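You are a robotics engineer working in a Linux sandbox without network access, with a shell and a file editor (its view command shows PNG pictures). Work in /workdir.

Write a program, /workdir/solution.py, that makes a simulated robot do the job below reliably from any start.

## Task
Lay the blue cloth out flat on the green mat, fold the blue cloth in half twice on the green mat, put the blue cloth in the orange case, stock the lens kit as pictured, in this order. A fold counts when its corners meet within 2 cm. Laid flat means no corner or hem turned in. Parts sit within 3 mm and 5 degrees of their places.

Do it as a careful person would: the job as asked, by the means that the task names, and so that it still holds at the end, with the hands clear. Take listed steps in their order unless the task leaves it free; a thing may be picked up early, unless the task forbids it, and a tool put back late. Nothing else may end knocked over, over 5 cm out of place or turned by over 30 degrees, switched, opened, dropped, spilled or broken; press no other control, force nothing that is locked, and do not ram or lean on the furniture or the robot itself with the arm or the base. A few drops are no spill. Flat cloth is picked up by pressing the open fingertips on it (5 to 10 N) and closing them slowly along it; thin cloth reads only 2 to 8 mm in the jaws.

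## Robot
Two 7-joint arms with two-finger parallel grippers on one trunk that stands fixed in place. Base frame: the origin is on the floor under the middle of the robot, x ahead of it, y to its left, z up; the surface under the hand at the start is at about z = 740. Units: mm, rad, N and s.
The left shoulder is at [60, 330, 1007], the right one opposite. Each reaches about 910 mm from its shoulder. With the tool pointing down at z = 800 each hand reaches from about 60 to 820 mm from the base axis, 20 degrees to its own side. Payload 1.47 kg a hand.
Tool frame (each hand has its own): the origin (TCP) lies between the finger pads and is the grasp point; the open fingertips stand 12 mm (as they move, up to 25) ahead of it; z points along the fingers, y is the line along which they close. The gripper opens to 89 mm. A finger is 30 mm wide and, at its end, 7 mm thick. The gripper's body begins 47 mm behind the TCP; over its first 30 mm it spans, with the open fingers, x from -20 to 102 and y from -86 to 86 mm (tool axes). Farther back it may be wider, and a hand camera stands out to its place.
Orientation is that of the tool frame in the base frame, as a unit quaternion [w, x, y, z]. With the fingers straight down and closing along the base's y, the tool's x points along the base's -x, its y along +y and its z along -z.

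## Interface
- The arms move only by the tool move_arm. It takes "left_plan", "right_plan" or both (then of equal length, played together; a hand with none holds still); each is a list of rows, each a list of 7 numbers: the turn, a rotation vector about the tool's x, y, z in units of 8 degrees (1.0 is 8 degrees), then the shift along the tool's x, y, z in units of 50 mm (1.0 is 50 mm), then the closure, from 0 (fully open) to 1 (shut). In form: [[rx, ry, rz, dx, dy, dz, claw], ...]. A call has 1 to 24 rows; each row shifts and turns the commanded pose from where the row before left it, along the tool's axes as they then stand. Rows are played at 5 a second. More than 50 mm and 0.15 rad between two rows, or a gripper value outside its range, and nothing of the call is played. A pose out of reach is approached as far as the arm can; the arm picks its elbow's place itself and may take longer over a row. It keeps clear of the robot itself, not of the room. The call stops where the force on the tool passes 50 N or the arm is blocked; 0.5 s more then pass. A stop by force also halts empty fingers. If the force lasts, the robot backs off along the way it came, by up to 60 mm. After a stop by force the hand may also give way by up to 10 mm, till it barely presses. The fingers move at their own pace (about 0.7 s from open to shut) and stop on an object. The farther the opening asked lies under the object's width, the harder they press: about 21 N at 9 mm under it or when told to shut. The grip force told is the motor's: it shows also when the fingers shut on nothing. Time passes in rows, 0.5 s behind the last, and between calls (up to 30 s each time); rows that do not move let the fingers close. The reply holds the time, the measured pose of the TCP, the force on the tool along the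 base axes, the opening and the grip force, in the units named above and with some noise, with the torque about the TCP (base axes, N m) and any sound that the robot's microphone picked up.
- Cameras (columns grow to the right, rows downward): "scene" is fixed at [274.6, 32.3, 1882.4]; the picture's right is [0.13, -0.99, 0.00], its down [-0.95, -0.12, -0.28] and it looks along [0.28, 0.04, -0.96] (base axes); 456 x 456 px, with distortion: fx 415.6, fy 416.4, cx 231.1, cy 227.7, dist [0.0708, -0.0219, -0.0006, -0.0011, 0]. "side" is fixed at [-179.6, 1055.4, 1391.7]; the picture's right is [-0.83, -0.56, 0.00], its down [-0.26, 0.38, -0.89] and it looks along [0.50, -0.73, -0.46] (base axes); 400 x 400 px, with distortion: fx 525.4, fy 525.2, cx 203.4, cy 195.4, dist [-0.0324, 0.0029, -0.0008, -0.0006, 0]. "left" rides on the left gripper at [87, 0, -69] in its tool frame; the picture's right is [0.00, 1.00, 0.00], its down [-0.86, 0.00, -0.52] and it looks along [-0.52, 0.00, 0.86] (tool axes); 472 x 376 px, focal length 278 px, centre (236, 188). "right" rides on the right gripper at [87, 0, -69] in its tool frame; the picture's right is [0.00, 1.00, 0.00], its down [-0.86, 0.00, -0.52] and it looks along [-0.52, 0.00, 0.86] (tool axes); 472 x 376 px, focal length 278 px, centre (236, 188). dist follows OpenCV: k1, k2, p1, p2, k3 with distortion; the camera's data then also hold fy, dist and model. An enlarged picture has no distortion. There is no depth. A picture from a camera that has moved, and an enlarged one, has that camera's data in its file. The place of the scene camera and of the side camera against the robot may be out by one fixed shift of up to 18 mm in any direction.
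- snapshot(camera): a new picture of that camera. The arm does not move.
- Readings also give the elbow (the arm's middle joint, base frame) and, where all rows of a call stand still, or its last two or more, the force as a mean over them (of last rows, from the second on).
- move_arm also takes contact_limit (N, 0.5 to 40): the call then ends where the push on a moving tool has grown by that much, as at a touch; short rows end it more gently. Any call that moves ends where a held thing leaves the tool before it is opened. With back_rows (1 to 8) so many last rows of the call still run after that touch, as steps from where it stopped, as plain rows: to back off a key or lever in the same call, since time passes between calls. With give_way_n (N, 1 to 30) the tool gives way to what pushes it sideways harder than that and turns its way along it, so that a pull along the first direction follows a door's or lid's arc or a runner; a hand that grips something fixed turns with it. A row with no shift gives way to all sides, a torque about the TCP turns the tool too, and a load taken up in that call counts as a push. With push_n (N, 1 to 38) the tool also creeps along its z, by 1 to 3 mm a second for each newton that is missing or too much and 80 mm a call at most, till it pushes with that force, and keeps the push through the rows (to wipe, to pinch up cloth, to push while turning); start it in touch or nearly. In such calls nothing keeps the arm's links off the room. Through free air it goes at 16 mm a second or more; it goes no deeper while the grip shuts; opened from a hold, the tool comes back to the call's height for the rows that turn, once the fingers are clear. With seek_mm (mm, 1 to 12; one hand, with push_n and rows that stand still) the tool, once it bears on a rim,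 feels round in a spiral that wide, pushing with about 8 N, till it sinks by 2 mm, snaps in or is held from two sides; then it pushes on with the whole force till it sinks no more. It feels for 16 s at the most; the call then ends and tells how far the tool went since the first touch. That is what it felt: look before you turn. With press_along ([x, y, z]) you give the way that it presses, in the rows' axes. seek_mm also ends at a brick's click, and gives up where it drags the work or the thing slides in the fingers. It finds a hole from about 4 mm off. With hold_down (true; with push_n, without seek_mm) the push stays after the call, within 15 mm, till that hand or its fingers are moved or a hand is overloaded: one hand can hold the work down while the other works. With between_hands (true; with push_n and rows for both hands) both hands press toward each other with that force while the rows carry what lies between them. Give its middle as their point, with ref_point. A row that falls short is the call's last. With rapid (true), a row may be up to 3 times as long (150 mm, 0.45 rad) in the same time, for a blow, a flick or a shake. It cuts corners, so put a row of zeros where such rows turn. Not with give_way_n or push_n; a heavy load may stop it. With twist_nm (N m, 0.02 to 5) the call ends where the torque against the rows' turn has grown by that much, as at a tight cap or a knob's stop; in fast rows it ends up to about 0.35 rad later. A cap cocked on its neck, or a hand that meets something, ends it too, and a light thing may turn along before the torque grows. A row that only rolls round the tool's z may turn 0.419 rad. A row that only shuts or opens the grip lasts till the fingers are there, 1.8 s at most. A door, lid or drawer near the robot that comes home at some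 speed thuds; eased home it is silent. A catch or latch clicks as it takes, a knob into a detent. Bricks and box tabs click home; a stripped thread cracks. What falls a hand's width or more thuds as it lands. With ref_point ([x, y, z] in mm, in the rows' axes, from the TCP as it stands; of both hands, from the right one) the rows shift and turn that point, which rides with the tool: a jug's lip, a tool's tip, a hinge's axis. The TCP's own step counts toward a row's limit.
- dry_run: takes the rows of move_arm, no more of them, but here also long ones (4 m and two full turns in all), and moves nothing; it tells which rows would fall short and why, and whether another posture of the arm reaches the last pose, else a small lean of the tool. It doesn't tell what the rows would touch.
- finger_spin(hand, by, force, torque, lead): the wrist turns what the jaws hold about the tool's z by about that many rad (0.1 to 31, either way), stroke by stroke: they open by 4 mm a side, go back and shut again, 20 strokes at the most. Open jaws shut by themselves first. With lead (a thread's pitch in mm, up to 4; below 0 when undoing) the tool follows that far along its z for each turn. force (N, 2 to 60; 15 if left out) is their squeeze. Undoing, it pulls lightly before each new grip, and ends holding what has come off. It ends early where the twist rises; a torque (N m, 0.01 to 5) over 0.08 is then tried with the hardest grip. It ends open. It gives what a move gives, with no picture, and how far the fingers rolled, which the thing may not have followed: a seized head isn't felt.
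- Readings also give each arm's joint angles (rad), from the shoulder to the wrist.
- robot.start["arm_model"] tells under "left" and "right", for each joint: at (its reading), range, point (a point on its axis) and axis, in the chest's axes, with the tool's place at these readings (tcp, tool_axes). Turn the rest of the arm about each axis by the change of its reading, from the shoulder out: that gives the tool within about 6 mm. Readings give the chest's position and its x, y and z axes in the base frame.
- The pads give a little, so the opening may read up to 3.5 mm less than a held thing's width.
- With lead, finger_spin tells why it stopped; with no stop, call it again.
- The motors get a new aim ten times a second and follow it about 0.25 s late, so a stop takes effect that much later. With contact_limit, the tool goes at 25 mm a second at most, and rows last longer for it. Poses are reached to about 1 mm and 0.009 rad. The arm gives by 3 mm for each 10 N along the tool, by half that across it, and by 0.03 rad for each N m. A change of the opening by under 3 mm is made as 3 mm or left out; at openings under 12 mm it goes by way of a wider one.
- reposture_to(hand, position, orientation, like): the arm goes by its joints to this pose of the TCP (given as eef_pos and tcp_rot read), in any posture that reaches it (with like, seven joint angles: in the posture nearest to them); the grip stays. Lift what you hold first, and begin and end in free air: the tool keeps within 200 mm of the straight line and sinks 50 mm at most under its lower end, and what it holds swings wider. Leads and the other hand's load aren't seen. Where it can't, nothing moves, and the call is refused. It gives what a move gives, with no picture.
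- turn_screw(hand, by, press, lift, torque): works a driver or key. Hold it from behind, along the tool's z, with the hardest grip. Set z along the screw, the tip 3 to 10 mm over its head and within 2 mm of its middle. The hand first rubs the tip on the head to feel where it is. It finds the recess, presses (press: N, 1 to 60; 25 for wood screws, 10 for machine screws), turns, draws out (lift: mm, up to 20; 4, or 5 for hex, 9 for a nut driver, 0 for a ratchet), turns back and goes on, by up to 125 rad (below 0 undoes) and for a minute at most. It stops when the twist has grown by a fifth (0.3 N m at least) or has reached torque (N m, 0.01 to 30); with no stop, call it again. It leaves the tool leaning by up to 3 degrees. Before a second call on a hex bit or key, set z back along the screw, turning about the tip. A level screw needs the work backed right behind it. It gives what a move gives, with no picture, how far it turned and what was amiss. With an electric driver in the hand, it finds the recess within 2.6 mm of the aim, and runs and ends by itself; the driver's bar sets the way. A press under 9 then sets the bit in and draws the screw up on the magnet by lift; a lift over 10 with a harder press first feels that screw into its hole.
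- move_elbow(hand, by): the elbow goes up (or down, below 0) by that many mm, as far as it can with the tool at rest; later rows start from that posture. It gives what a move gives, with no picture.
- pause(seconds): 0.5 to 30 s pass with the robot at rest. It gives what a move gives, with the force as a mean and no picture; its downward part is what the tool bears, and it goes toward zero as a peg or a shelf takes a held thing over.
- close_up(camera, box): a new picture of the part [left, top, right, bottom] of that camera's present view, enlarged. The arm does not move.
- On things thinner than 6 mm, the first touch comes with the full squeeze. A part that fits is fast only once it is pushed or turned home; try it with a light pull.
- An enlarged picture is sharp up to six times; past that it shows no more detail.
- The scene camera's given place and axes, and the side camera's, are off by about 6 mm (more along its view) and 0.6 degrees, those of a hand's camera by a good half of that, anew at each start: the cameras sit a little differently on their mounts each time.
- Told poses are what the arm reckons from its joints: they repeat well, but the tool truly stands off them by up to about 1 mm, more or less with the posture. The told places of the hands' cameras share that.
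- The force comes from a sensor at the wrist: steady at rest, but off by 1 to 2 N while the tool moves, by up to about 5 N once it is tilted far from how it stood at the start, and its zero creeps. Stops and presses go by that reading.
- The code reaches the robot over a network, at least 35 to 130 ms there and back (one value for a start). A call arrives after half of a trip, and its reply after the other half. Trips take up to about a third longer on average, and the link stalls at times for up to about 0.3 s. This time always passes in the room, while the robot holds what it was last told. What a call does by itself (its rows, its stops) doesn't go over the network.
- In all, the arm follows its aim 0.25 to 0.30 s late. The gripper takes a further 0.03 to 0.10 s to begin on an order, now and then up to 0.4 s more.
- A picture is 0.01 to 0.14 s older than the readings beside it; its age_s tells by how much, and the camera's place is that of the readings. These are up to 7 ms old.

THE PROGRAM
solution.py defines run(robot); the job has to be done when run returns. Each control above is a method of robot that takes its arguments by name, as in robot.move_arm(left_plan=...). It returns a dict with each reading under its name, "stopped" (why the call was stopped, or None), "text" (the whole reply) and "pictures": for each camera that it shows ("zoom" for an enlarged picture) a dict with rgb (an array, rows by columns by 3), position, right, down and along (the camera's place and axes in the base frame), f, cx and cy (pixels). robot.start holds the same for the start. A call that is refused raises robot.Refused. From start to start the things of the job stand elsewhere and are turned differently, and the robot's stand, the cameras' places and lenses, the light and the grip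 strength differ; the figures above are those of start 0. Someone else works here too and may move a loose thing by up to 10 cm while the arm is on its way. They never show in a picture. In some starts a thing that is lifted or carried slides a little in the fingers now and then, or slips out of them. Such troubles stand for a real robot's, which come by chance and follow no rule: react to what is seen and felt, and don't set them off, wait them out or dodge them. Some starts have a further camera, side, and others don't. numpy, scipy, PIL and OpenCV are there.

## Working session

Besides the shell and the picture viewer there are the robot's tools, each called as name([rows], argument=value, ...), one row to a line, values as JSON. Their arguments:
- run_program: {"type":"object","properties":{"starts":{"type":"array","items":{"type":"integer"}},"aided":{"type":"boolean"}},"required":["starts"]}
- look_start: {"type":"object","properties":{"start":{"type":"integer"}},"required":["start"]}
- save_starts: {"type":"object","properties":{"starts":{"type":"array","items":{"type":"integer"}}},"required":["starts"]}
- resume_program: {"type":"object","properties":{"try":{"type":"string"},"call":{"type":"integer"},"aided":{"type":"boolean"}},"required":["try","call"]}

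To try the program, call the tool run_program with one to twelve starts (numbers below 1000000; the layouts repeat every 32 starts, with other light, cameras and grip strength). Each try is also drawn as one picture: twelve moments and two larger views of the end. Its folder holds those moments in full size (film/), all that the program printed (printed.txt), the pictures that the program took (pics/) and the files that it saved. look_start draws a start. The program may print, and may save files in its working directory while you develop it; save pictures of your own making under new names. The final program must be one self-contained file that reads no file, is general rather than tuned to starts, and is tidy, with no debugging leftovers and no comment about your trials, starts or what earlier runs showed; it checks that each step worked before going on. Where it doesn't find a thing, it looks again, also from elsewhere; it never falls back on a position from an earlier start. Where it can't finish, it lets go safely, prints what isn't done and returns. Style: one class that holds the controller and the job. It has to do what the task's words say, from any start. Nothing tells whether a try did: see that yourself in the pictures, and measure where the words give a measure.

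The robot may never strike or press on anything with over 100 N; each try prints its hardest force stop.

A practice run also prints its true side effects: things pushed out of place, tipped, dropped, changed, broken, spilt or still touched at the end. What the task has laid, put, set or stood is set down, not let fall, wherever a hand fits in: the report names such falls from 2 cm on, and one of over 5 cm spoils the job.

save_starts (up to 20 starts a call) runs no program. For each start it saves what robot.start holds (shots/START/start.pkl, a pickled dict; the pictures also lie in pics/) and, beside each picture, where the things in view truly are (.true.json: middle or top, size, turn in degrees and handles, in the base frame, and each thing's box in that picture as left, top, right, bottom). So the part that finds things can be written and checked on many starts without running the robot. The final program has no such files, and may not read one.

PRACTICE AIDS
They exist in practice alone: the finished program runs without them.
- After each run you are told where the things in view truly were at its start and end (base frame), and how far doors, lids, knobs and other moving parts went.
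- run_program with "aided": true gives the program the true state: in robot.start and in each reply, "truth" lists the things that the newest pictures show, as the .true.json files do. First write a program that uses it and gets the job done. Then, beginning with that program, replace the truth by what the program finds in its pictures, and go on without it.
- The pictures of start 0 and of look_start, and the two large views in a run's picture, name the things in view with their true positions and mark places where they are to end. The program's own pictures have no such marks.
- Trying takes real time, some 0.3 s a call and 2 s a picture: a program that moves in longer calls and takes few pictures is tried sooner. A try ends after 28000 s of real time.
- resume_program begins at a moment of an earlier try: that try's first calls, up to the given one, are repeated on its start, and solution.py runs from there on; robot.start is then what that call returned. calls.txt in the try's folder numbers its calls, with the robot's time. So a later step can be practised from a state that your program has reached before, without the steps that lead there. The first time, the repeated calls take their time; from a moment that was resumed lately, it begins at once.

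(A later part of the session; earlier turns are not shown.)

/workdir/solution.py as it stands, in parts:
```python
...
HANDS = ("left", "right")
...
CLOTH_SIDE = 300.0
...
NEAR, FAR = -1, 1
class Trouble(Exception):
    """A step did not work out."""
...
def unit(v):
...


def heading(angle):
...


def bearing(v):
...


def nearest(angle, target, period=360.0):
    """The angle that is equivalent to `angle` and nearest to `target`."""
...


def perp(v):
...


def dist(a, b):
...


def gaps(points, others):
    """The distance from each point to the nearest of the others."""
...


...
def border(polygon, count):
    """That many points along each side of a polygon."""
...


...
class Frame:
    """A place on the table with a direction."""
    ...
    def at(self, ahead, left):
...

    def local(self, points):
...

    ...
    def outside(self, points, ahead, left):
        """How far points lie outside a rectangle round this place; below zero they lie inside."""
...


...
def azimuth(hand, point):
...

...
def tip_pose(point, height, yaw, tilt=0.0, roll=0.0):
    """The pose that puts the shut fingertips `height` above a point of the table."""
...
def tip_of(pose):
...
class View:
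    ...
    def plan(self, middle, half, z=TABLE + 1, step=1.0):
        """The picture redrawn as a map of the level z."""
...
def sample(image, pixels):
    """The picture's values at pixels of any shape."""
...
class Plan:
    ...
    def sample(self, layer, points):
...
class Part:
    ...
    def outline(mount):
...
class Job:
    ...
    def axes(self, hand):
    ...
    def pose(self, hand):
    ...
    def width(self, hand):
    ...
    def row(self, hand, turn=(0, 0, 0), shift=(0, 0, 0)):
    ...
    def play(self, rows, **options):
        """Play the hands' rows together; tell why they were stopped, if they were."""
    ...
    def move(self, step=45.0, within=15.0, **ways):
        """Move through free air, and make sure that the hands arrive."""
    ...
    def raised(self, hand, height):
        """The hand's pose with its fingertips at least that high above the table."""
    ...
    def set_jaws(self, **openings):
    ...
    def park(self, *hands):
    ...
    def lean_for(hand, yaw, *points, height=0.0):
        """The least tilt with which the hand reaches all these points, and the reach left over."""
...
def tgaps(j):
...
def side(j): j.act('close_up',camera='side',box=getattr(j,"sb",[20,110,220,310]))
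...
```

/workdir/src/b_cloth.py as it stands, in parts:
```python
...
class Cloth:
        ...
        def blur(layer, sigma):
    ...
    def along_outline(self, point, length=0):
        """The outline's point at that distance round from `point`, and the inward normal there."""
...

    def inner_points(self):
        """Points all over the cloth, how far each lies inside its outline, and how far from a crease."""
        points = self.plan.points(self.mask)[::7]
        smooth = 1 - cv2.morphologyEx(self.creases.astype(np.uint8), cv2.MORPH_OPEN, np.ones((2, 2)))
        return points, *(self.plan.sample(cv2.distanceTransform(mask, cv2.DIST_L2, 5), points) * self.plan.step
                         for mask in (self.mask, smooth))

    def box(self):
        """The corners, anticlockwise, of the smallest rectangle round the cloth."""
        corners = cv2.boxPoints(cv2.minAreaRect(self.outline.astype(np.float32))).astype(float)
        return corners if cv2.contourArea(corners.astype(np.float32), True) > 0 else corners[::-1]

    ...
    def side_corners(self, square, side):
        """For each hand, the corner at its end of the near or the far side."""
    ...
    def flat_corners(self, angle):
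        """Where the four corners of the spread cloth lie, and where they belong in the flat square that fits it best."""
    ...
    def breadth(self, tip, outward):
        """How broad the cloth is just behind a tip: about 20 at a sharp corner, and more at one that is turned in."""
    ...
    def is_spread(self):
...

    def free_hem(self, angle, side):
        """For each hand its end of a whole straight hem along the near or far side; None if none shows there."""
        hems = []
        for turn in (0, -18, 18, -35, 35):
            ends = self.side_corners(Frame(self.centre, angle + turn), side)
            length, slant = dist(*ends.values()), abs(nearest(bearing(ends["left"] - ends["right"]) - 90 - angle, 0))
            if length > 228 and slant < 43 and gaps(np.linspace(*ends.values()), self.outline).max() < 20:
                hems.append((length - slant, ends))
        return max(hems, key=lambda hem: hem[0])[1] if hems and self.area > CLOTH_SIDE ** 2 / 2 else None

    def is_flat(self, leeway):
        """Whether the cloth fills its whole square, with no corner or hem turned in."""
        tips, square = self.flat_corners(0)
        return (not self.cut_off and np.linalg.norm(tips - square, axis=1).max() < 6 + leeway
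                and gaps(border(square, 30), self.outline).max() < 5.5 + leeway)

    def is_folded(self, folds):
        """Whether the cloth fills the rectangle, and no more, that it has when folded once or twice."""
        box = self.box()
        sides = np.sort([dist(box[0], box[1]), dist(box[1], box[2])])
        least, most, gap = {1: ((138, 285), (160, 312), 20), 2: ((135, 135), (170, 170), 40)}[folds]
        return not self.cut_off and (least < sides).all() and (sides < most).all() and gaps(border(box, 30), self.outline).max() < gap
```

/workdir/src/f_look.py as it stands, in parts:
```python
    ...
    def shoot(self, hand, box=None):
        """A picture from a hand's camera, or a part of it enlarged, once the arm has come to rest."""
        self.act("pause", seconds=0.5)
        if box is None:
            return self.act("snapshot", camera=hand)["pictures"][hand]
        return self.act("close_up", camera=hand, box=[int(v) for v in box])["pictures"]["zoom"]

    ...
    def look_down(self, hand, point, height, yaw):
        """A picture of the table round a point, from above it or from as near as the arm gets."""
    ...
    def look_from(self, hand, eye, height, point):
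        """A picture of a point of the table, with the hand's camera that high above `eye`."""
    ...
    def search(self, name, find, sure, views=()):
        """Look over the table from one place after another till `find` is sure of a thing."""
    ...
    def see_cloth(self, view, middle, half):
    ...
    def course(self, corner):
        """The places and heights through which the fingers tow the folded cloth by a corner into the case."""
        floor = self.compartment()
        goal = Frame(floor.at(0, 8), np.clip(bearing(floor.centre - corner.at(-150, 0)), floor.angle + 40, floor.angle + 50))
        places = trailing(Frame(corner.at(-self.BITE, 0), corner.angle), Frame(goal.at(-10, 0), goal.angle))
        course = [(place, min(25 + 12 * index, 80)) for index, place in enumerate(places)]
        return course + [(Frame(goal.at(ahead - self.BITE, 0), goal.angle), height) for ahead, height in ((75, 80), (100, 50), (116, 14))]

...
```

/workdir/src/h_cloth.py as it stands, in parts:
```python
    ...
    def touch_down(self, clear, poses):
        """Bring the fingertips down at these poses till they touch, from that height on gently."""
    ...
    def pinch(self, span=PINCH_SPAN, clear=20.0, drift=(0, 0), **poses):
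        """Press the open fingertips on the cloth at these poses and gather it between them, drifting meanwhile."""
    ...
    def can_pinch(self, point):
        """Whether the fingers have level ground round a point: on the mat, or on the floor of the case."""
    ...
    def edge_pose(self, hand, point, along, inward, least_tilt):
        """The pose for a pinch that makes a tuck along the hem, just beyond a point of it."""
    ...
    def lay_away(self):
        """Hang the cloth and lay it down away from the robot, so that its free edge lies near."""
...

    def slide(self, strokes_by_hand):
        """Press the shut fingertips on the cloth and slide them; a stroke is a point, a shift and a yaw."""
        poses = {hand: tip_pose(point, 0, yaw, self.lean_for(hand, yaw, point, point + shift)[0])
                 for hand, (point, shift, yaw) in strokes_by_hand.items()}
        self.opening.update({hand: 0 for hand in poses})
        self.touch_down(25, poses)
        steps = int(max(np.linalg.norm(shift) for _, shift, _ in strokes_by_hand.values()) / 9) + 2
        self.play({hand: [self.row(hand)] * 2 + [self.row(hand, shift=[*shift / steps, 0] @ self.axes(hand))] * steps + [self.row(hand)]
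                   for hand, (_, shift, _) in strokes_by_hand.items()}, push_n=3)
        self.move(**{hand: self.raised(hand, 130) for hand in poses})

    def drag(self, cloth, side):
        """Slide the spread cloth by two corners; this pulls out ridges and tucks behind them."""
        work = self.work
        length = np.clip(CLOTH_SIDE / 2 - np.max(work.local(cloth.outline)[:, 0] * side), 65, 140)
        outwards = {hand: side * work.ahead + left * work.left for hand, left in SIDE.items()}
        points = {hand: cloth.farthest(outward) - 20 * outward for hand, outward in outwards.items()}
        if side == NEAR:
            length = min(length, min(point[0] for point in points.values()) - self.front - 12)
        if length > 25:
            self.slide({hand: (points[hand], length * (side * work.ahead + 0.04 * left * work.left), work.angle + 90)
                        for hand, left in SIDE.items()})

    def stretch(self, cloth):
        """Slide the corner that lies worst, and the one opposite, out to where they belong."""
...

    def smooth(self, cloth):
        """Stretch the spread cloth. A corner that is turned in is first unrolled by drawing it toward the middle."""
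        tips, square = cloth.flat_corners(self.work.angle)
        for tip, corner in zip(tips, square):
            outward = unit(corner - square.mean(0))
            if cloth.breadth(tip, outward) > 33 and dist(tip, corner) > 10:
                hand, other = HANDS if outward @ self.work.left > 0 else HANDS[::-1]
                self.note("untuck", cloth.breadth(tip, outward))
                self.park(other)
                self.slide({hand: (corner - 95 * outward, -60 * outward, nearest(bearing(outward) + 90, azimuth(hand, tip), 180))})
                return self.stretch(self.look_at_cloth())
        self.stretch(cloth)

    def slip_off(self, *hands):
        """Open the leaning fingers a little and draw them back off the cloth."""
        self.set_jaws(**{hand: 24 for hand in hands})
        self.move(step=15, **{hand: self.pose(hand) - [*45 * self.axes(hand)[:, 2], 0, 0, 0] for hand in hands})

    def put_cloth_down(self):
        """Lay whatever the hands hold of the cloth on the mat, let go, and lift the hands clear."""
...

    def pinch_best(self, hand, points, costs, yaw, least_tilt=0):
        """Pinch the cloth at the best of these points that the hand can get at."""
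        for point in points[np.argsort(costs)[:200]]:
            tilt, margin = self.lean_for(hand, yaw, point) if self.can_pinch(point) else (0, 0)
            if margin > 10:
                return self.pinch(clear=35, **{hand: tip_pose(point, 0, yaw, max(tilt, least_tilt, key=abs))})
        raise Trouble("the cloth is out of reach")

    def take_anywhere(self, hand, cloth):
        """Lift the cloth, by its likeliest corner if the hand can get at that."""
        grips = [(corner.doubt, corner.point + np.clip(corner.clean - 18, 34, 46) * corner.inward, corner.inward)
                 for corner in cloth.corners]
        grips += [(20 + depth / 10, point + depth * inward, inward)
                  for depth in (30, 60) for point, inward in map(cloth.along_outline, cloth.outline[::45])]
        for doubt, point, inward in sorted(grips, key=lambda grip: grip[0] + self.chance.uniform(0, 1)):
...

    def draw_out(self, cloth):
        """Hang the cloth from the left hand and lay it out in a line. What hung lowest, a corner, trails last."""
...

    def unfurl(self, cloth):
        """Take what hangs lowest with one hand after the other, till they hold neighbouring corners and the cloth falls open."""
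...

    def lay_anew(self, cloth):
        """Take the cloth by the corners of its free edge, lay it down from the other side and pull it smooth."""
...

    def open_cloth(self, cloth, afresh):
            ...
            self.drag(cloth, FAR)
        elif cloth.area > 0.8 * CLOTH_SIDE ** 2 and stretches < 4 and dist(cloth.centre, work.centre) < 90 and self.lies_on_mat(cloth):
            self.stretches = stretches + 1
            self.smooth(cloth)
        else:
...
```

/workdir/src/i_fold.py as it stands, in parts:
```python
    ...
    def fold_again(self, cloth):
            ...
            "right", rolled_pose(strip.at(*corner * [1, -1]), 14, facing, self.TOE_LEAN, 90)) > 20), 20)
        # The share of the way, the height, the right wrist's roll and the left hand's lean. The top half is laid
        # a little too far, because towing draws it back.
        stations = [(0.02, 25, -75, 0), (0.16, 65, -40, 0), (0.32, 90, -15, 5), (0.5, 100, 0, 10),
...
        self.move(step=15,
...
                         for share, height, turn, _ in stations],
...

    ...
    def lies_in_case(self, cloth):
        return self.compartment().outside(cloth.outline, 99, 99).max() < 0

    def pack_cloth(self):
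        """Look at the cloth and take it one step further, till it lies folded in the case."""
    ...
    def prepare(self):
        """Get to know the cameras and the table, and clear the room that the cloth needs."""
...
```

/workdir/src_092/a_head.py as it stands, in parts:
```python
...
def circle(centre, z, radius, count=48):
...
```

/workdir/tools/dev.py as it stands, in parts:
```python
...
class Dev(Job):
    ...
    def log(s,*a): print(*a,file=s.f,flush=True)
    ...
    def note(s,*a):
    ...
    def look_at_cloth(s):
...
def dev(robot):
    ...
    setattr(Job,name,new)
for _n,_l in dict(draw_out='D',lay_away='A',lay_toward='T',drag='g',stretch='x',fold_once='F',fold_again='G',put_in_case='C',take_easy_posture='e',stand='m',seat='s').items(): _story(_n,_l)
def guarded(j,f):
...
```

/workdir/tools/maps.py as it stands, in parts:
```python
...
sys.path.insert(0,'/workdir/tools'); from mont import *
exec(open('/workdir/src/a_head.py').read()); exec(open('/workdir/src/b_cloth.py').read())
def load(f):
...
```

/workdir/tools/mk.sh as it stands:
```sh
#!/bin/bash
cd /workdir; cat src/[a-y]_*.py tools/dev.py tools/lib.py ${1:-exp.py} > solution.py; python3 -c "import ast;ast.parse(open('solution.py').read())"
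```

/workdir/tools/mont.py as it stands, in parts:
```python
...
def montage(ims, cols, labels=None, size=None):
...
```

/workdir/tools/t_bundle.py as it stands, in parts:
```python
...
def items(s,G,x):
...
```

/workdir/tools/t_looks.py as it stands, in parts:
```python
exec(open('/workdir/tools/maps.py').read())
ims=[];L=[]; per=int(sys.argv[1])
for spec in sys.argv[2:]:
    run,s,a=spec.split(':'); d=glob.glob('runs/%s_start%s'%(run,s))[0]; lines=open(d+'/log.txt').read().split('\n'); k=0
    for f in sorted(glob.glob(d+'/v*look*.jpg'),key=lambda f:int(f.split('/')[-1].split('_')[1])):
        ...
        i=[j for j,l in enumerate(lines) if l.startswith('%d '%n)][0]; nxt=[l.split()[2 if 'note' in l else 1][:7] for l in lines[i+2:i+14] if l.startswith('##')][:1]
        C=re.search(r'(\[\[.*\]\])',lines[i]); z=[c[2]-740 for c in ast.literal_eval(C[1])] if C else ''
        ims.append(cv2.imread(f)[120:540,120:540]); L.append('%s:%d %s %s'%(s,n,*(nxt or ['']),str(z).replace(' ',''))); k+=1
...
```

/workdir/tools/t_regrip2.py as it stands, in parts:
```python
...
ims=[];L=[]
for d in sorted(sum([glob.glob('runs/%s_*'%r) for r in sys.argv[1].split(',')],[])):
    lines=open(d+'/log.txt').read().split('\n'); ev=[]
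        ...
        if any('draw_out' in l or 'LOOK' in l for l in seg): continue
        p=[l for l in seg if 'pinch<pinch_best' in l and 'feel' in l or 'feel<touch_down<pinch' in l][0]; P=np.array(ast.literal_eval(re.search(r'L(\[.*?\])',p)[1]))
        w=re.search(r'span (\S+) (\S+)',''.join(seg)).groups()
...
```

View /workdir/view/a.png

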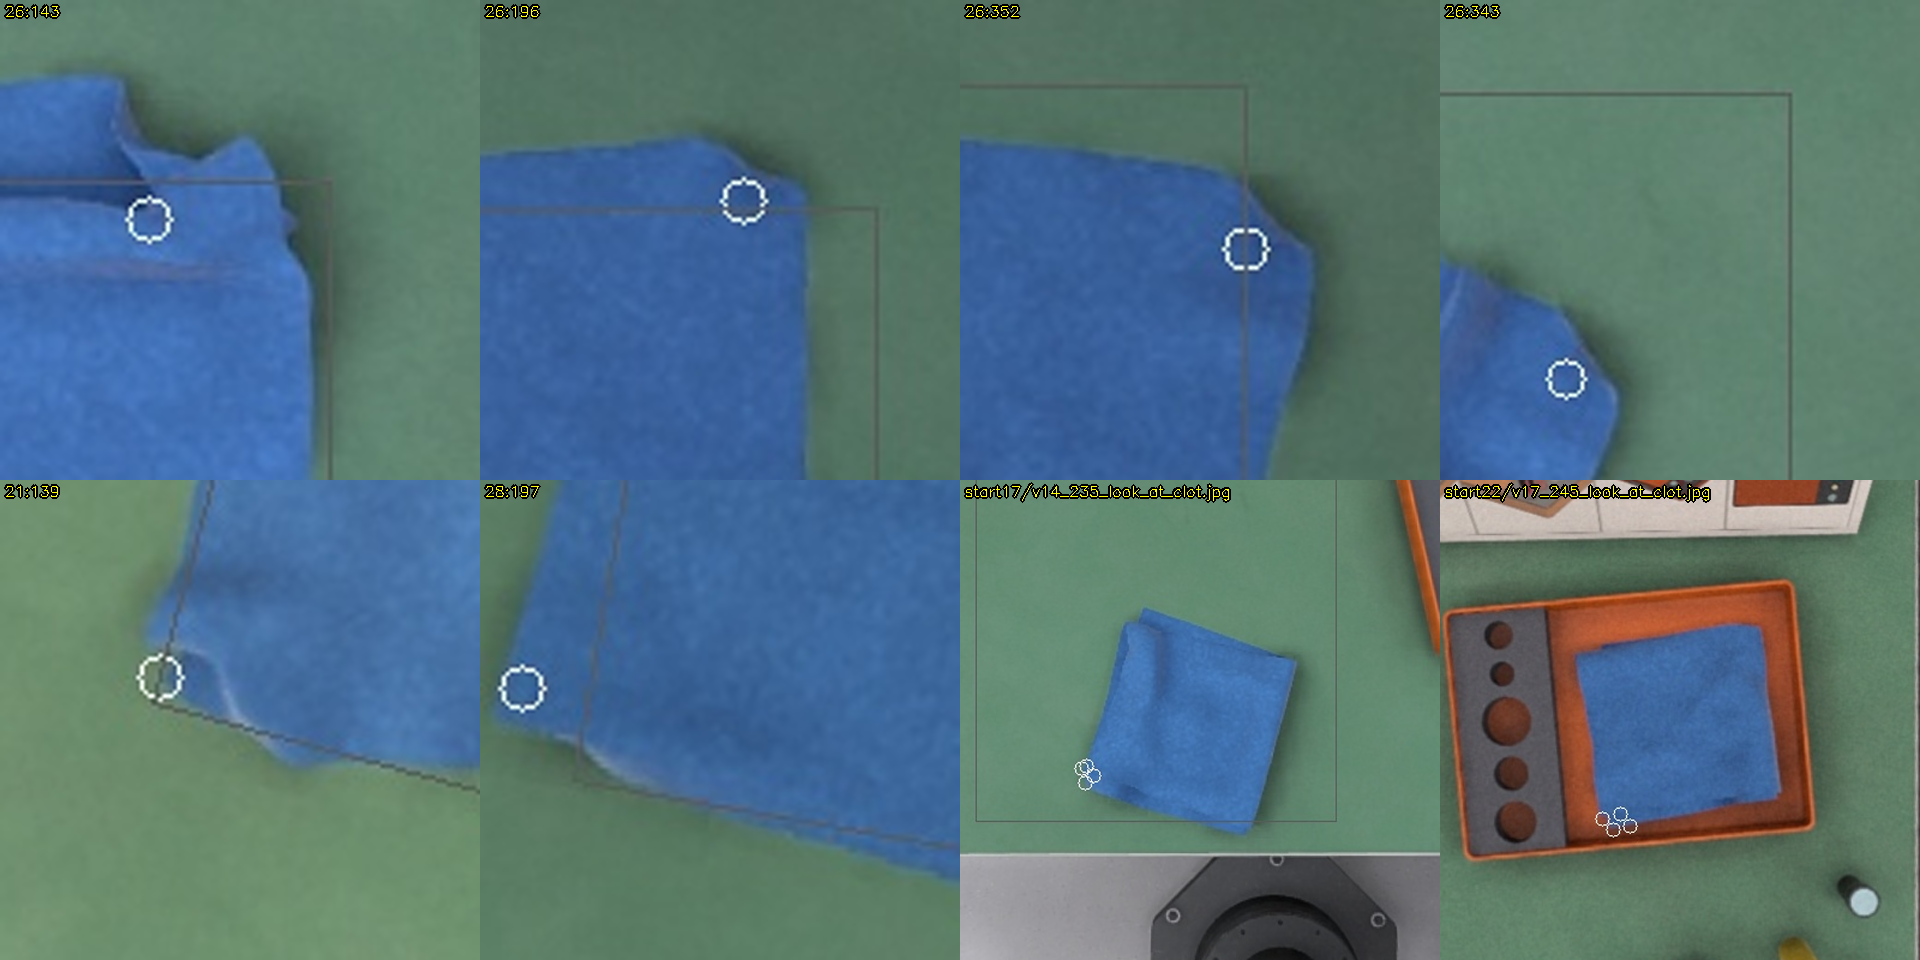

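```bash
cd /workdir; diff <(grep -n -A3 "stations = \[(0.02" src_077/i_fold.py) <(grep -n -A3 "stations = \[(0.02" src/i_fold.py); python3 - <<'E'
def sub(f,a,b):
    s=open(f).read(); assert s.count(a)==1,(f,a,s.count(a)); open(f,'w').write(s.replace(a,b))
def between(f,a,b,new):
    s=open(f).read(); i=s.index(a); j=s.index(b,i) if b else len(s); open(f,'w').write(s[:i]+new+s[j:])
f='src/b_cloth.py'
between(f,'    def free_hem(','    def is_folded(','''    def free_hem(self, angle, side):
        """For each hand its end of a whole straight hem along the near or far side; None if none shows there.

        A cloth that is folded into a triangle shows hems too, but they are doubled and slant by half a right angle.
        """
        hems, most_slant = [], np.interp(self.area / CLOTH_SIDE ** 2, [0.36, 0.38, 0.49, 0.51], [0, 24, 24, 43])
        for turn in (0, -18, 18, -35, 35):
            ends = self.side_corners(Frame(self.centre, angle + turn), side)
            length, slant = dist(*ends.values()), abs(nearest(bearing(ends["left"] - ends["right"]) - 90 - angle, 0))
            if length > 220 and slant < most_slant and gaps(np.linspace(*ends.values()), self.outline).max() < 20:
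                hems.append((length - slant, ends))
        return max(hems, key=lambda hem: hem[0])[1] if hems else None

    def worst_hem(self, square):
        """The point on the sides of its square that the cloth stays farthest from, and the outward direction there."""
        points, frame = border(square, 30)[np.abs(np.arange(120) % 30 - 15) < 11], Frame(square.mean(0), bearing(square[1] - square[0]))
        point = points[np.argmax(gaps(points, self.outline))]
        return point, heading(nearest(frame.angle, bearing(point - frame.centre), 90))

    def is_flat(self, leeway):
        """Whether the cloth fills its whole square, with no corner or hem turned in."""
        tips, square = self.flat_corners(0)
        return (not self.cut_off and np.linalg.norm(tips - square, axis=1).max() < 6 + leeway
                and gaps(border(square, 30), self.outline).max() < 5.5 + leeway)

''')
between(f,'    def inner_points(','    def box(','''    def inner_points(self):
        """Points all over the cloth, and how far each lies inside its outline."""
        points = self.plan.points(self.mask)[::7]
        return points, self.plan.sample(cv2.distanceTransform(self.mask, cv2.DIST_L2, 5), points) * self.plan.step

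''')
f='src/h_cloth.py'
between(f,'    def slide(','    def drag(','''    def slide(self, strokes_by_hand, least_tilt=0):
        """Press the shut fingertips on the cloth and slide its top layer; a stroke is a point, a shift and a yaw."""
        poses = {hand: tip_pose(point, 0, yaw, max(self.lean_for(hand, yaw, point, point + shift)[0], least_tilt, key=abs))
                 for hand, (point, shift, yaw) in strokes_by_hand.items()}
        self.opening.update({hand: 0 for hand in poses})
        self.touch_down(25, poses)
        steps = int(max(np.linalg.norm(shift) for _, shift, _ in strokes_by_hand.values()) / 9) + 2
        self.play({hand: [self.row(hand)] * 2 + [self.row(hand, shift=[*shift / steps, 0] @ self.axes(hand))] * steps + [self.row(hand)]
                   for hand, (_, shift, _) in strokes_by_hand.items()}, push_n=3)
        self.move(**{hand: self.raised(hand, 130) for hand in poses})

''')
between(f,'    def smooth(','    def slip_off(','''    def rub(self, point, shift):
        """Slide one point of the spread cloth with the hand on that side."""
        hand, other = HANDS if self.work.local(point)[1] > -20 else HANDS[::-1]
        self.park(other)
        self.slide({hand: (point, shift, nearest(bearing(shift) + 90, azimuth(hand, point), 180))})

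    def smooth(self, cloth, stubborn):
        """Pull the spread cloth flatter at its worst place.

        What is curled under there, or is `stubborn`, is first unrolled by pressing on it and rubbing toward the middle.
        """
        tips, square = cloth.flat_corners(self.work.angle)
        tip, corner = max(zip(tips, square), key=lambda pair: dist(*pair))
        hem, outward = cloth.worst_hem(square)
        edge = cloth.along_outline(hem)[0]
        if dist(edge, hem) > dist(tip, corner) and dist(tip, corner) < 12:
            self.note("hem", dist(edge, hem))
            if stubborn:
                self.rub(edge - 8 * outward, -45 * outward)
                edge = self.look_at_cloth().along_outline(edge - 30 * outward)[0]
            return self.rub(edge - 14 * outward, ((hem - edge) @ outward + 2) * outward)
        outward = unit(corner - square.mean(0))
        if dist(tip, corner) > 9 and (stubborn or cloth.breadth(tip, outward) > 33):
            self.note("untuck", cloth.breadth(tip, outward))
            self.rub(corner - ((corner - tip) @ outward + 12) * outward, -55 * outward)
            cloth = self.look_at_cloth()
        self.stretch(cloth)

''')
between(f,'    def pinch_best(','    def take_anywhere(','')
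between(f,'    def unfurl(','    def lay_anew(','''    def take_tail(self, cloth, tip):
        """Pinch the drawn out cloth with the right hand, close to its trailing tip."""
        points, depths = cloth.inner_points()
        away, yaw = np.linalg.norm(points - tip, axis=1), self.work.angle + 66
        for point in points[np.argsort(away + 9 * np.maximum(away - 52, 0) - 4 * np.minimum(depths, 30))[:200]]:
            tilt, margin = self.lean_for("right", yaw, point) if self.can_pinch(point) else (0, 0)
            if margin > 10:
                return self.pinch(clear=35, right=tip_pose(point, 0, yaw, max(tilt, 25)))
        raise Trouble("the cloth is out of reach")

    def look_beside_hold(self):
        """The cloth that lies spread out from the right hand, as the left camera sees it."""
        return self.see_cloth(self.look_down("left", self.work.at(-20, 40), 520, self.work.angle), self.work.centre, 300)

    def take_apex(self, cloth):
        """Pinch the corner that hung lowest with the left hand. Two corners lie there, so the upper one is first slid away."""
        held = tip_of(self.pose("right"))[:2]

        def apex(cloth):
            points = cloth.outline[np.linalg.norm(cloth.outline - held, axis=1) > 185]
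            if not len(points):
                raise Trouble("the cloth is too bunched for both hands")
            return points[np.argmin(self.work.local(points) @ [1, -0.15])]

        tip = apex(cloth)
        point = tip + 68 * unit(cloth.outline[gaps(cloth.outline, [tip]) < 110].mean(0) - tip)
        goal = held + max(dist(point, held), 185) * heading(bearing(point - held) - 30)
        self.slide({"left": (point, goal - point, self.work.angle + 100)}, -12)
        tip = apex(self.look_beside_hold())
        along = heading(np.clip(bearing(held - tip) - self.work.angle, -65, -40) + self.work.angle)
        self.pinch(clear=30, left=self.edge_pose("left", tip + 6 * along, along, perp(along), -10))

    def unfurl(self, cloth):
        """Take what hangs lowest with one hand after the other, till they hold neighbouring corners and the cloth falls open."""
        work = self.work
        self.draw_out(cloth)
        held = tip_of(self.pose("left"))[:2]
        cloth = self.see_cloth(self.look_from("right", work.at(-90, -110), 360, work.at(-50, -10)), work.at(-40, 0), 250)
        tip = max(cloth.outline, key=lambda point: dist(point, held))
        self.note("length", dist(tip, held), self.width("left"))
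        if dist(tip, held) < 240:
            self.cloth_place = (tip + held) / 2
            return
        self.take_tail(cloth, tip)
        for regrips_left in (2, 1, 0):
            self.lay_away()
            self.set_jaws(left=self.PINCH_SPAN + 15)
            cloth = self.look_beside_hold()
            self.note("area", cloth.area / 900)
            if cloth.is_spread() or cloth.free_hem(work.angle, NEAR):
                self.put_cloth_down()
                return self.lay_anew(self.look_at_cloth())
            if not regrips_left or self.width("right") > self.BUNCHED or cloth.area < 0.24 * CLOTH_SIDE ** 2:
                return
            self.take_apex(cloth)

''')
sub(f,'stretches < 4 and','stretches < 6 and')
sub(f,'self.smooth(cloth)','self.smooth(cloth, stubborn=stretches in (2, 4))')
f='src/i_fold.py'
sub(f,'(0.99, 28, 80, 30), (1.02, 14, 90, 30)','(0.97, 28, 80, 30), (1.005, 14, 90, 30)')
sub(f,'[1.5 * share, 0]','[4.5 * share, 0]')
sub(f,'''the left hand's lean. The top half is laid
        # a little too far, because towing draws it back.''','''the left hand's lean. The top half is laid
        # a little toward the hems, because towing draws it back.''')
sub(f,'outside(cloth.outline, 99, 99)','outside(cloth.outline, 106, 106)')
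f='src/f_look.py'
sub(f,'Frame(floor.at(0, 8), np.clip(bearing(floor.centre - corner.at(-150, 0)), floor.angle + 40, floor.angle + 50))','Frame(floor.at(-5, 7), np.clip(bearing(floor.centre - corner.at(-150, 0)), floor.angle + 36, floor.angle + 46))')
f='tools/dev.py'
sub(f,"stretch='x',","stretch='x',take_apex='P',")
E
cat > exp.py <<'E'
def run(robot):
    j=dev(robot); j.zooms=1; j.limit=520
    def f(): j.prepare(); j.limit=j.state['time']+400; j.pack_cloth(); j.story.append('gap%d t%d'%(tgaps(j)[-1],j.state['time']))
    guarded(j,f)
E
tools/mk.sh; grep -n "pinch_best" solution.py
```

```text
1,4c1,4
< 90:        stations = [(0.02, 25, -75, 0), (0.16, 65, -40, 0), (0.32, 90, -15, 5), (0.5, 100, 0, 10),
< 91-                    (0.68, 85, 20, 20), (0.85, 55, 55, 28), (0.97, 28, 80, 30), (1.015, 14, 90, 30)]
< 92-        self.move(step=15,
< 93-                  right=[rolled_pose(strip.at(*corner * [1, 1 - 2 * share]), height, share * facing, self.TOE_LEAN, turn)
---
> 96:        stations = [(0.02, 25, -75, 0), (0.16, 65, -40, 0), (0.32, 90, -15, 5), (0.5, 100, 0, 10),
> 97-                    (0.68, 85, 20, 20), (0.85, 55, 55, 28), (0.99, 28, 80, 30), (1.02, 14, 90, 30)]
> 98-        self.move(step=15,
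> 99-                  right=[rolled_pose(strip.at(*corner * [1, 1 - 2 * share] - [1.5 * share, 0]), height, share * facing, self.TOE_LEAN, turn)
```

```bash
cd /workdir; sed -i 's/(1.005, 14, 90, 30)/(1.012, 14, 90, 30)/' src/i_fold.py; tools/mk.sh
```

```text
(no output)
```

run_program(starts=[28,19,20,21,23,26], aided=true)

```text
start 28: the program ran to its end; ended at 501 s after 183 calls; force stops 0; side effects: none; picture: runs/094_start28/film.png
truly, at the start (base frame, mm): blue cloth middle [668.0, 263.0, 759.0], its own corners [[644.0, 357.0, 744.0], [619.0, 271.0, 741.0], [624.0, 161.0, 741.0], [740.0, 272.0, 743.0]], 24% lying open; green mat top [725.0, 55.0, 740.0], turned 90.0 degrees; orange case top [713.0, -42.0, 744.0], turned 91.0 degrees; lens kit case middle [714.0, -80.0, 754.0], turned -89.0 degrees; lens fluid bottle middle [602.0, 108.0, 778.0], turned -160.0 degrees; swab tube middle [564.0, -150.0, 781.0], turned -90.0 degrees; tissue pot middle [446.0, -151.0, 763.0], turned -82.0 degrees; pen torch middle [518.0, -207.0, 772.0], turned 63.0 degrees; pocket microscope middle [475.0, -344.0, 764.0], turned 133.0 degrees
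truly, at the end (base frame, mm): blue cloth middle [722.0, 285.0, 751.0], its own corners [[684.0, 471.0, 744.0], [692.0, 297.0, 747.0], [729.0, 103.0, 745.0], [689.0, 298.0, 741.0]], 32% lying open; green mat top [725.0, 55.0, 740.0], turned 90.0 degrees; orange case top [713.0, -42.0, 744.0], turned 91.0 degrees; lens kit case middle [714.0, -80.0, 754.0], turned -89.0 degrees; lens fluid bottle middle [601.0, -338.0, 778.0], turned 130.0 degrees; swab tube middle [564.0, -150.0, 781.0], turned -90.0 degrees; tissue pot middle [446.0, -151.0, 763.0], turned -82.0 degrees; pen torch middle [518.0, -207.0, 772.0], turned 63.0 degrees; pocket microscope middle [475.0, -344.0, 764.0], turned 133.0 degrees; leaflet middle [938.0, -166.0, 873.0], turned -93.0 degrees
e e m 24 D d2 ! 28 D d1 l365/2 A s338/2/2 a44 P A s184/2/2 a30 P A s276/3/2 a18 23 D d3 l374/2 A s367/2/2 a39 P A s223/2/2 a46 P A s259/2/2 a28 TimeoutError() 1246s

start 19: the program ran to its end; ended at 666 s after 254 calls; force stops 0; side effects: none; picture: runs/094_start19/film.png
truly, at the start (base frame, mm): blue cloth middle [717.0, 255.0, 762.0], its own corners [[688.0, 358.0, 743.0], [669.0, 279.0, 741.0], [681.0, 133.0, 741.0], [782.0, 262.0, 741.0]], 23% lying open; green mat top [725.0, 105.0, 740.0], turned 90.0 degrees; orange case top [623.0, -103.0, 744.0], turned 85.0 degrees; lens kit case middle [620.0, -141.0, 754.0], turned -95.0 degrees; lens fluid bottle middle [458.0, -169.0, 778.0], turned 43.0 degrees; swab tube middle [595.0, 173.0, 781.0], turned 38.0 degrees; tissue pot middle [460.0, -313.0, 763.0], turned -25.0 degrees; pen torch middle [540.0, 156.0, 772.0], turned 111.0 degrees; pocket microscope middle [520.0, -330.0, 764.0], turned -117.0 degrees
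truly, at the end (base frame, mm): blue cloth middle [707.0, 232.0, 750.0], its own corners [[602.0, 200.0, 766.0], [693.0, 49.0, 748.0], [702.0, 291.0, 763.0], [764.0, 416.0, 747.0]], 31% lying open; green mat top [725.0, 105.0, 740.0], turned 90.0 degrees; orange case top [623.0, -103.0, 744.0], turned 85.0 degrees; lens kit case middle [620.0, -141.0, 754.0], turned -95.0 degrees; lens fluid bottle middle [458.0, -169.0, 778.0], turned 43.0 degrees; swab tube middle [447.0, -237.0, 781.0], turned 76.0 degrees; tissue pot middle [460.0, -313.0, 763.0], turned -25.0 degrees; pen torch middle [588.0, -337.0, 772.0], turned 56.0 degrees; pocket microscope middle [520.0, -330.0, 764.0], turned -117.0 degrees; leaflet middle [871.0, -151.0, 873.0], turned -91.0 degrees
e e m m 23 D d0 l371/2 A s354/2/3 a37 P A s181/3/3 a28 P A s309/3/3 a20 26 D d2 l245/3 A s217/3/3 a25 P A s307/2/3 a30 P A s205/2/3 a29 34 D d3 l290/2 A s287/2/2 a31 P A s226/2/2 a51 P A s341/2/2 a26 TimeoutError() 1724s

start 20: the program ran to its end; ended at 655 s after 263 calls; force stops 0; side effects: none; picture: runs/094_start20/film.png
truly, at the start (base frame, mm): blue cloth middle [656.0, 285.0, 761.0], its own corners [[631.0, 374.0, 743.0], [607.0, 278.0, 741.0], [615.0, 165.0, 741.0], [748.0, 311.0, 740.0]], 24% lying open; green mat top [675.0, 155.0, 740.0], turned 90.0 degrees; orange case top [610.0, -70.0, 744.0], turned 78.0 degrees; lens kit case middle [601.0, -108.0, 754.0], turned -102.0 degrees; lens fluid bottle middle [411.0, -100.0, 778.0], turned 58.0 degrees; swab tube middle [615.0, 140.0, 781.0], turned -153.0 degrees; tissue pot middle [431.0, -221.0, 763.0], turned 43.0 degrees; pen torch middle [427.0, -290.0, 772.0], turned -109.0 degrees; pocket microscope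 middle [413.0, -20.0, 764.0], turned -89.0 degrees; leaflet middle [871.0, -56.0, 873.0], turned -85.0 degrees
truly, at the end (base frame, mm): blue cloth middle [704.0, 233.0, 750.0], its own corners [[700.0, 63.0, 741.0], [617.0, 267.0, 741.0], [731.0, 432.0, 744.0], [648.0, 183.0, 741.0]], 27% lying open; green mat top [675.0, 155.0, 740.0], turned 90.0 degrees; orange case top [610.0, -70.0, 744.0], turned 78.0 degrees; lens kit case middle [601.0, -108.0, 754.0], turned -102.0 degrees; lens fluid bottle middle [411.0, -100.0, 778.0], turned 58.0 degrees; swab tube middle [499.0, -287.0, 781.0], turned 162.0 degrees; tissue pot middle [431.0, -221.0, 763.0], turned 43.0 degrees; pen torch middle [427.0, -290.0, 772.0], turned -109.0 degrees; pocket microscope middle [559.0, -298.0, 764.0], turned -127.0 degrees; leaflet middle [871.0, -56.0, 873.0], turned -85.0 degrees
e e m m 24 D d4 l276/2 A s259/2/7 a38 46 D d0 l340/2 A s330/2/2 a36 P A s218/2/2 a30 P A s324/2/2 a32 42 D d3 l308/2 A s318/2/2 a27 P A s195/2/2 a20 26 D d2 l279/3 A s265/2/3 a25 P A s181/2/3 a30 P A s302/2/3 a21 TimeoutError() 1837s

start 21: the program ran to its end; ended at 492 s after 187 calls; force stops 0; side effects: none; picture: runs/094_start21/film.png
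truly, at the start (base frame, mm): blue cloth middle [667.0, 235.0, 761.0], its own corners [[597.0, 304.0, 744.0], [622.0, 211.0, 744.0], [670.0, 123.0, 741.0], [729.0, 278.0, 741.0]], 25% lying open; green mat top [725.0, 105.0, 740.0], turned 90.0 degrees; orange case top [663.0, -57.0, 744.0], turned 101.0 degrees; lens kit case middle [670.0, -95.0, 754.0], turned -79.0 degrees; lens fluid bottle middle [565.0, -297.0, 778.0], turned 175.0 degrees; swab tube middle [502.0, -181.0, 781.0], turned -57.0 degrees; tissue pot middle [576.0, 136.0, 763.0], turned 4.0 degrees; pen torch middle [492.0, -107.0, 772.0], turned 11.0 degrees; pocket microscope middle [463.0, -255.0, 764.0], turned 32.0 degrees
truly, at the end (base frame, mm): blue cloth middle [645.0, 273.0, 745.0], its own corners [[485.0, 160.0, 741.0], [547.0, 445.0, 741.0], [757.0, 395.0, 747.0], [676.0, 140.0, 767.0]], 77% lying open; green mat top [725.0, 105.0, 740.0], turned 90.0 degrees; orange case top [663.0, -57.0, 744.0], turned 101.0 degrees; lens kit case middle [670.0, -95.0, 754.0], turned -79.0 degrees; lens fluid bottle middle [565.0, -297.0, 778.0], turned 175.0 degrees; swab tube middle [502.0, -181.0, 781.0], turned -57.0 degrees; tissue pot middle [679.0, -318.0, 763.0], turned -37.0 degrees; pen torch middle [492.0, -107.0, 772.0], turned 11.0 degrees; pocket microscope middle [463.0, -255.0, 764.0], turned 32.0 degrees; leaflet middle [938.0, -86.0, 873.0], turned -87.0 degrees
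e e m 25 D d2 l366/2 A s342/2/3 a35 P A s205/2/3 a34 P A s277/2/3 a15 20 D d3 l236/3 26 D d3 l229/4 25 D d2 l297/2 A s314/2/2 a28 P A s239/2/2 a72 TimeoutError() 1188s

start 23: the program ran to its end; ended at 144 s after 92 calls; force stops 0; side effects: none; picture: runs/094_start23/film.png
truly, at the start (base frame, mm): blue cloth middle [633.0, 264.0, 758.0], its own corners [[570.0, 338.0, 742.0], [585.0, 240.0, 747.0], [616.0, 145.0, 741.0], [661.0, 306.0, 741.0]], 24% lying open; green mat top [675.0, 55.0, 740.0], turned 90.0 degrees; orange case top [648.0, -140.0, 744.0], turned 91.0 degrees; lens kit case middle [649.0, -179.0, 754.0], turned -89.0 degrees; lens fluid bottle middle [403.0, -188.0, 778.0], turned 75.0 degrees; swab tube middle [527.0, -363.0, 781.0], turned 84.0 degrees; tissue pot middle [532.0, 115.0, 763.0], turned -99.0 degrees; pen torch middle [612.0, -1.0, 772.0], turned -12.0 degrees; pocket microscope middle [464.0, -70.0, 764.0], turned 45.0 degrees
truly, at the end (base frame, mm): blue cloth middle [633.0, 264.0, 758.0], its own corners [[570.0, 338.0, 742.0], [585.0, 240.0, 747.0], [616.0, 145.0, 741.0], [661.0, 306.0, 741.0]], 24% lying open; green mat top [675.0, 55.0, 740.0], turned 90.0 degrees; orange case top [648.0, -140.0, 744.0], turned 91.0 degrees; lens kit case middle [649.0, -179.0, 754.0], turned -89.0 degrees; lens fluid bottle middle [403.0, -188.0, 778.0], turned 75.0 degrees; swab tube middle [527.0, -363.0, 781.0], turned 84.0 degrees; tissue pot middle [419.0, -330.0, 759.0], turned 170.0 degrees; pen torch middle [612.0, -1.0, 772.0], turned -12.0 degrees; pocket microscope middle [464.0, -70.0, 764.0], turned 45.0 degrees
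e e m ! ! ! ! Trouble('Moving the tissue pot aside did not work') 109s

start 26: the program ran to its end; ended at 603 s after 259 calls; force stops 0; side effects: none; picture: runs/094_start26/film.png
truly, at the start (base frame, mm): blue cloth middle [760.0, 227.0, 758.0], its own corners [[734.0, 329.0, 743.0], [701.0, 238.0, 743.0], [716.0, 111.0, 741.0], [795.0, 220.0, 741.0]], 25% lying open; green mat top [725.0, 55.0, 740.0], turned 90.0 degrees; orange case top [708.0, -302.0, 744.0], turned -85.0 degrees; lens kit case middle [705.0, -263.0, 754.0], turned 95.0 degrees; lens fluid bottle middle [542.0, -297.0, 778.0], turned -56.0 degrees; swab tube middle [522.0, -94.0, 781.0], turned -157.0 degrees; tissue pot middle [595.0, -9.0, 763.0], turned 50.0 degrees; pen torch middle [665.0, -72.0, 772.0], turned 13.0 degrees; pocket microscope middle [510.0, -235.0, 764.0], turned 150.0 degrees
truly, at the end (base frame, mm): blue cloth middle [707.0, 163.0, 751.0], its own corners [[749.0, 246.0, 747.0], [707.0, -16.0, 742.0], [606.0, 143.0, 751.0], [684.0, 346.0, 753.0]], 31% lying open; green mat top [725.0, 55.0, 740.0], turned 90.0 degrees; orange case top [708.0, -302.0, 744.0], turned -85.0 degrees; lens kit case middle [705.0, -263.0, 754.0], turned 95.0 degrees; lens fluid bottle middle [519.0, -319.0, 778.0], turned -58.0 degrees; swab tube middle [459.0, -289.0, 781.0], turned -178.0 degrees; tissue pot middle [471.0, -369.0, 763.0], turned 14.0 degrees; pen torch middle [540.0, -389.0, 772.0], turned -18.0 degrees; pocket microscope middle [452.0, -218.0, 764.0], turned -175.0 degrees; leaflet middle [938.0, -173.0, 873.0], turned -90.0 degrees
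e e m m m m m 25 D d2 l327/2 A s294/2/8 a35 39 D d0 l318/2 A s301/2/2 a44 P A s275/2/2 a32 P A s190/3/2 a31 34 D d0 l327/2 A s303/2/2 a37 P A s184/2/2 a56 P A s330/2/2 a28 TimeoutError() 1290s
```

```bash
cd /workdir; cat > tools/t_regrip3.py <<'E'
exec(open('/workdir/tools/maps.py').read())
ims=[];L=[]
def marked(d,n,C,P=None,P2=None):
    im=cv2.imread(glob.glob(d+'/v*_%d_*.jpg'%n)[0]); ring=np.zeros((15,15),np.float32); cv2.circle(ring,(7,7),6,1,1); ring-=ring.mean()
    r=cv2.filter2D(np.minimum(im[...,2].astype(np.float32)-cv2.medianBlur(im[...,2],7),90),-1,ring)
    off=np.c_[-(C[:,1]-C[0,1]),-(C[:,0]-C[0,0])]; S=sum(np.roll(r,(-o[1],-o[0]),(0,1)) for o in off); v,u=np.unravel_index(np.argmax(cv2.blur(S,(2,2))),S.shape)
    px=lambda q:(int(u-(q[1]-C[0,1])),int(v-(q[0]-C[0,0])))
    if P2 is not None: cv2.arrowedLine(im,px(P),px(P2),(0,255,255),2)
    elif P is not None:
        for s in (-1,1):
            c=P[:2]+s*25*heading(P[3]+90); cv2.line(im,px(c-15*heading(P[3])),px(c+15*heading(P[3])),(0,255,255),2)
    for k,c in enumerate(C): cv2.putText(im,'%d:%d'%(k,c[2]-740),px(c),0,.55,(0,0,255),2)
    return im[100:470,90:540]
def pose(l): return np.array(ast.literal_eval(re.search(r'L(\[.*?\])',l)[1]))
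def shot(l): return int(l.split()[0]),np.array(ast.literal_eval(re.search(r'(\[\[.*\]\])',l)[1]))
for d in sorted(sum([glob.glob('runs/%s_*'%r) for r in sys.argv[1].split(',')],[])):
    lines=open(d+'/log.txt').read().split('\n')
    for i,l in enumerate(lines):
        if l!='## take_apex': continue
        first=sum(x=='## take_apex' for x in lines[max(k for k in range(i) if 'draw_out' in lines[k]):i])==0
        if not first: continue
        seg=lines[i:i+26]
        try:
            sh=[shot(x) for x in seg if 'close_up' in x]; fe=[pose(x) for x in seg if 'feel<touch_down' in x]; sl=[pose(x) for x in seg if ' slide<' in x]
            o=[marked(d,*shot(lines[i-2]),fe[0],sl[-1]),marked(d,*sh[0],fe[1]),marked(d,*sh[1])]
            ims+=o; L+=[d[6:].replace('start','')+':%d'%sh[0][0],'',re.search(r'span (\S+ \S+)',' '.join(seg))[1]]
        except Exception as e: print(e)
print(len(ims)//3); k=int(sys.argv[2]) if len(sys.argv)>2 else 0; cv2.imwrite('view/a.png',montage(ims[k:k+36],6,L[k:k+36],(330,270)))
E
python3 tools/t_regrip3.py 094
```

```text
12
```

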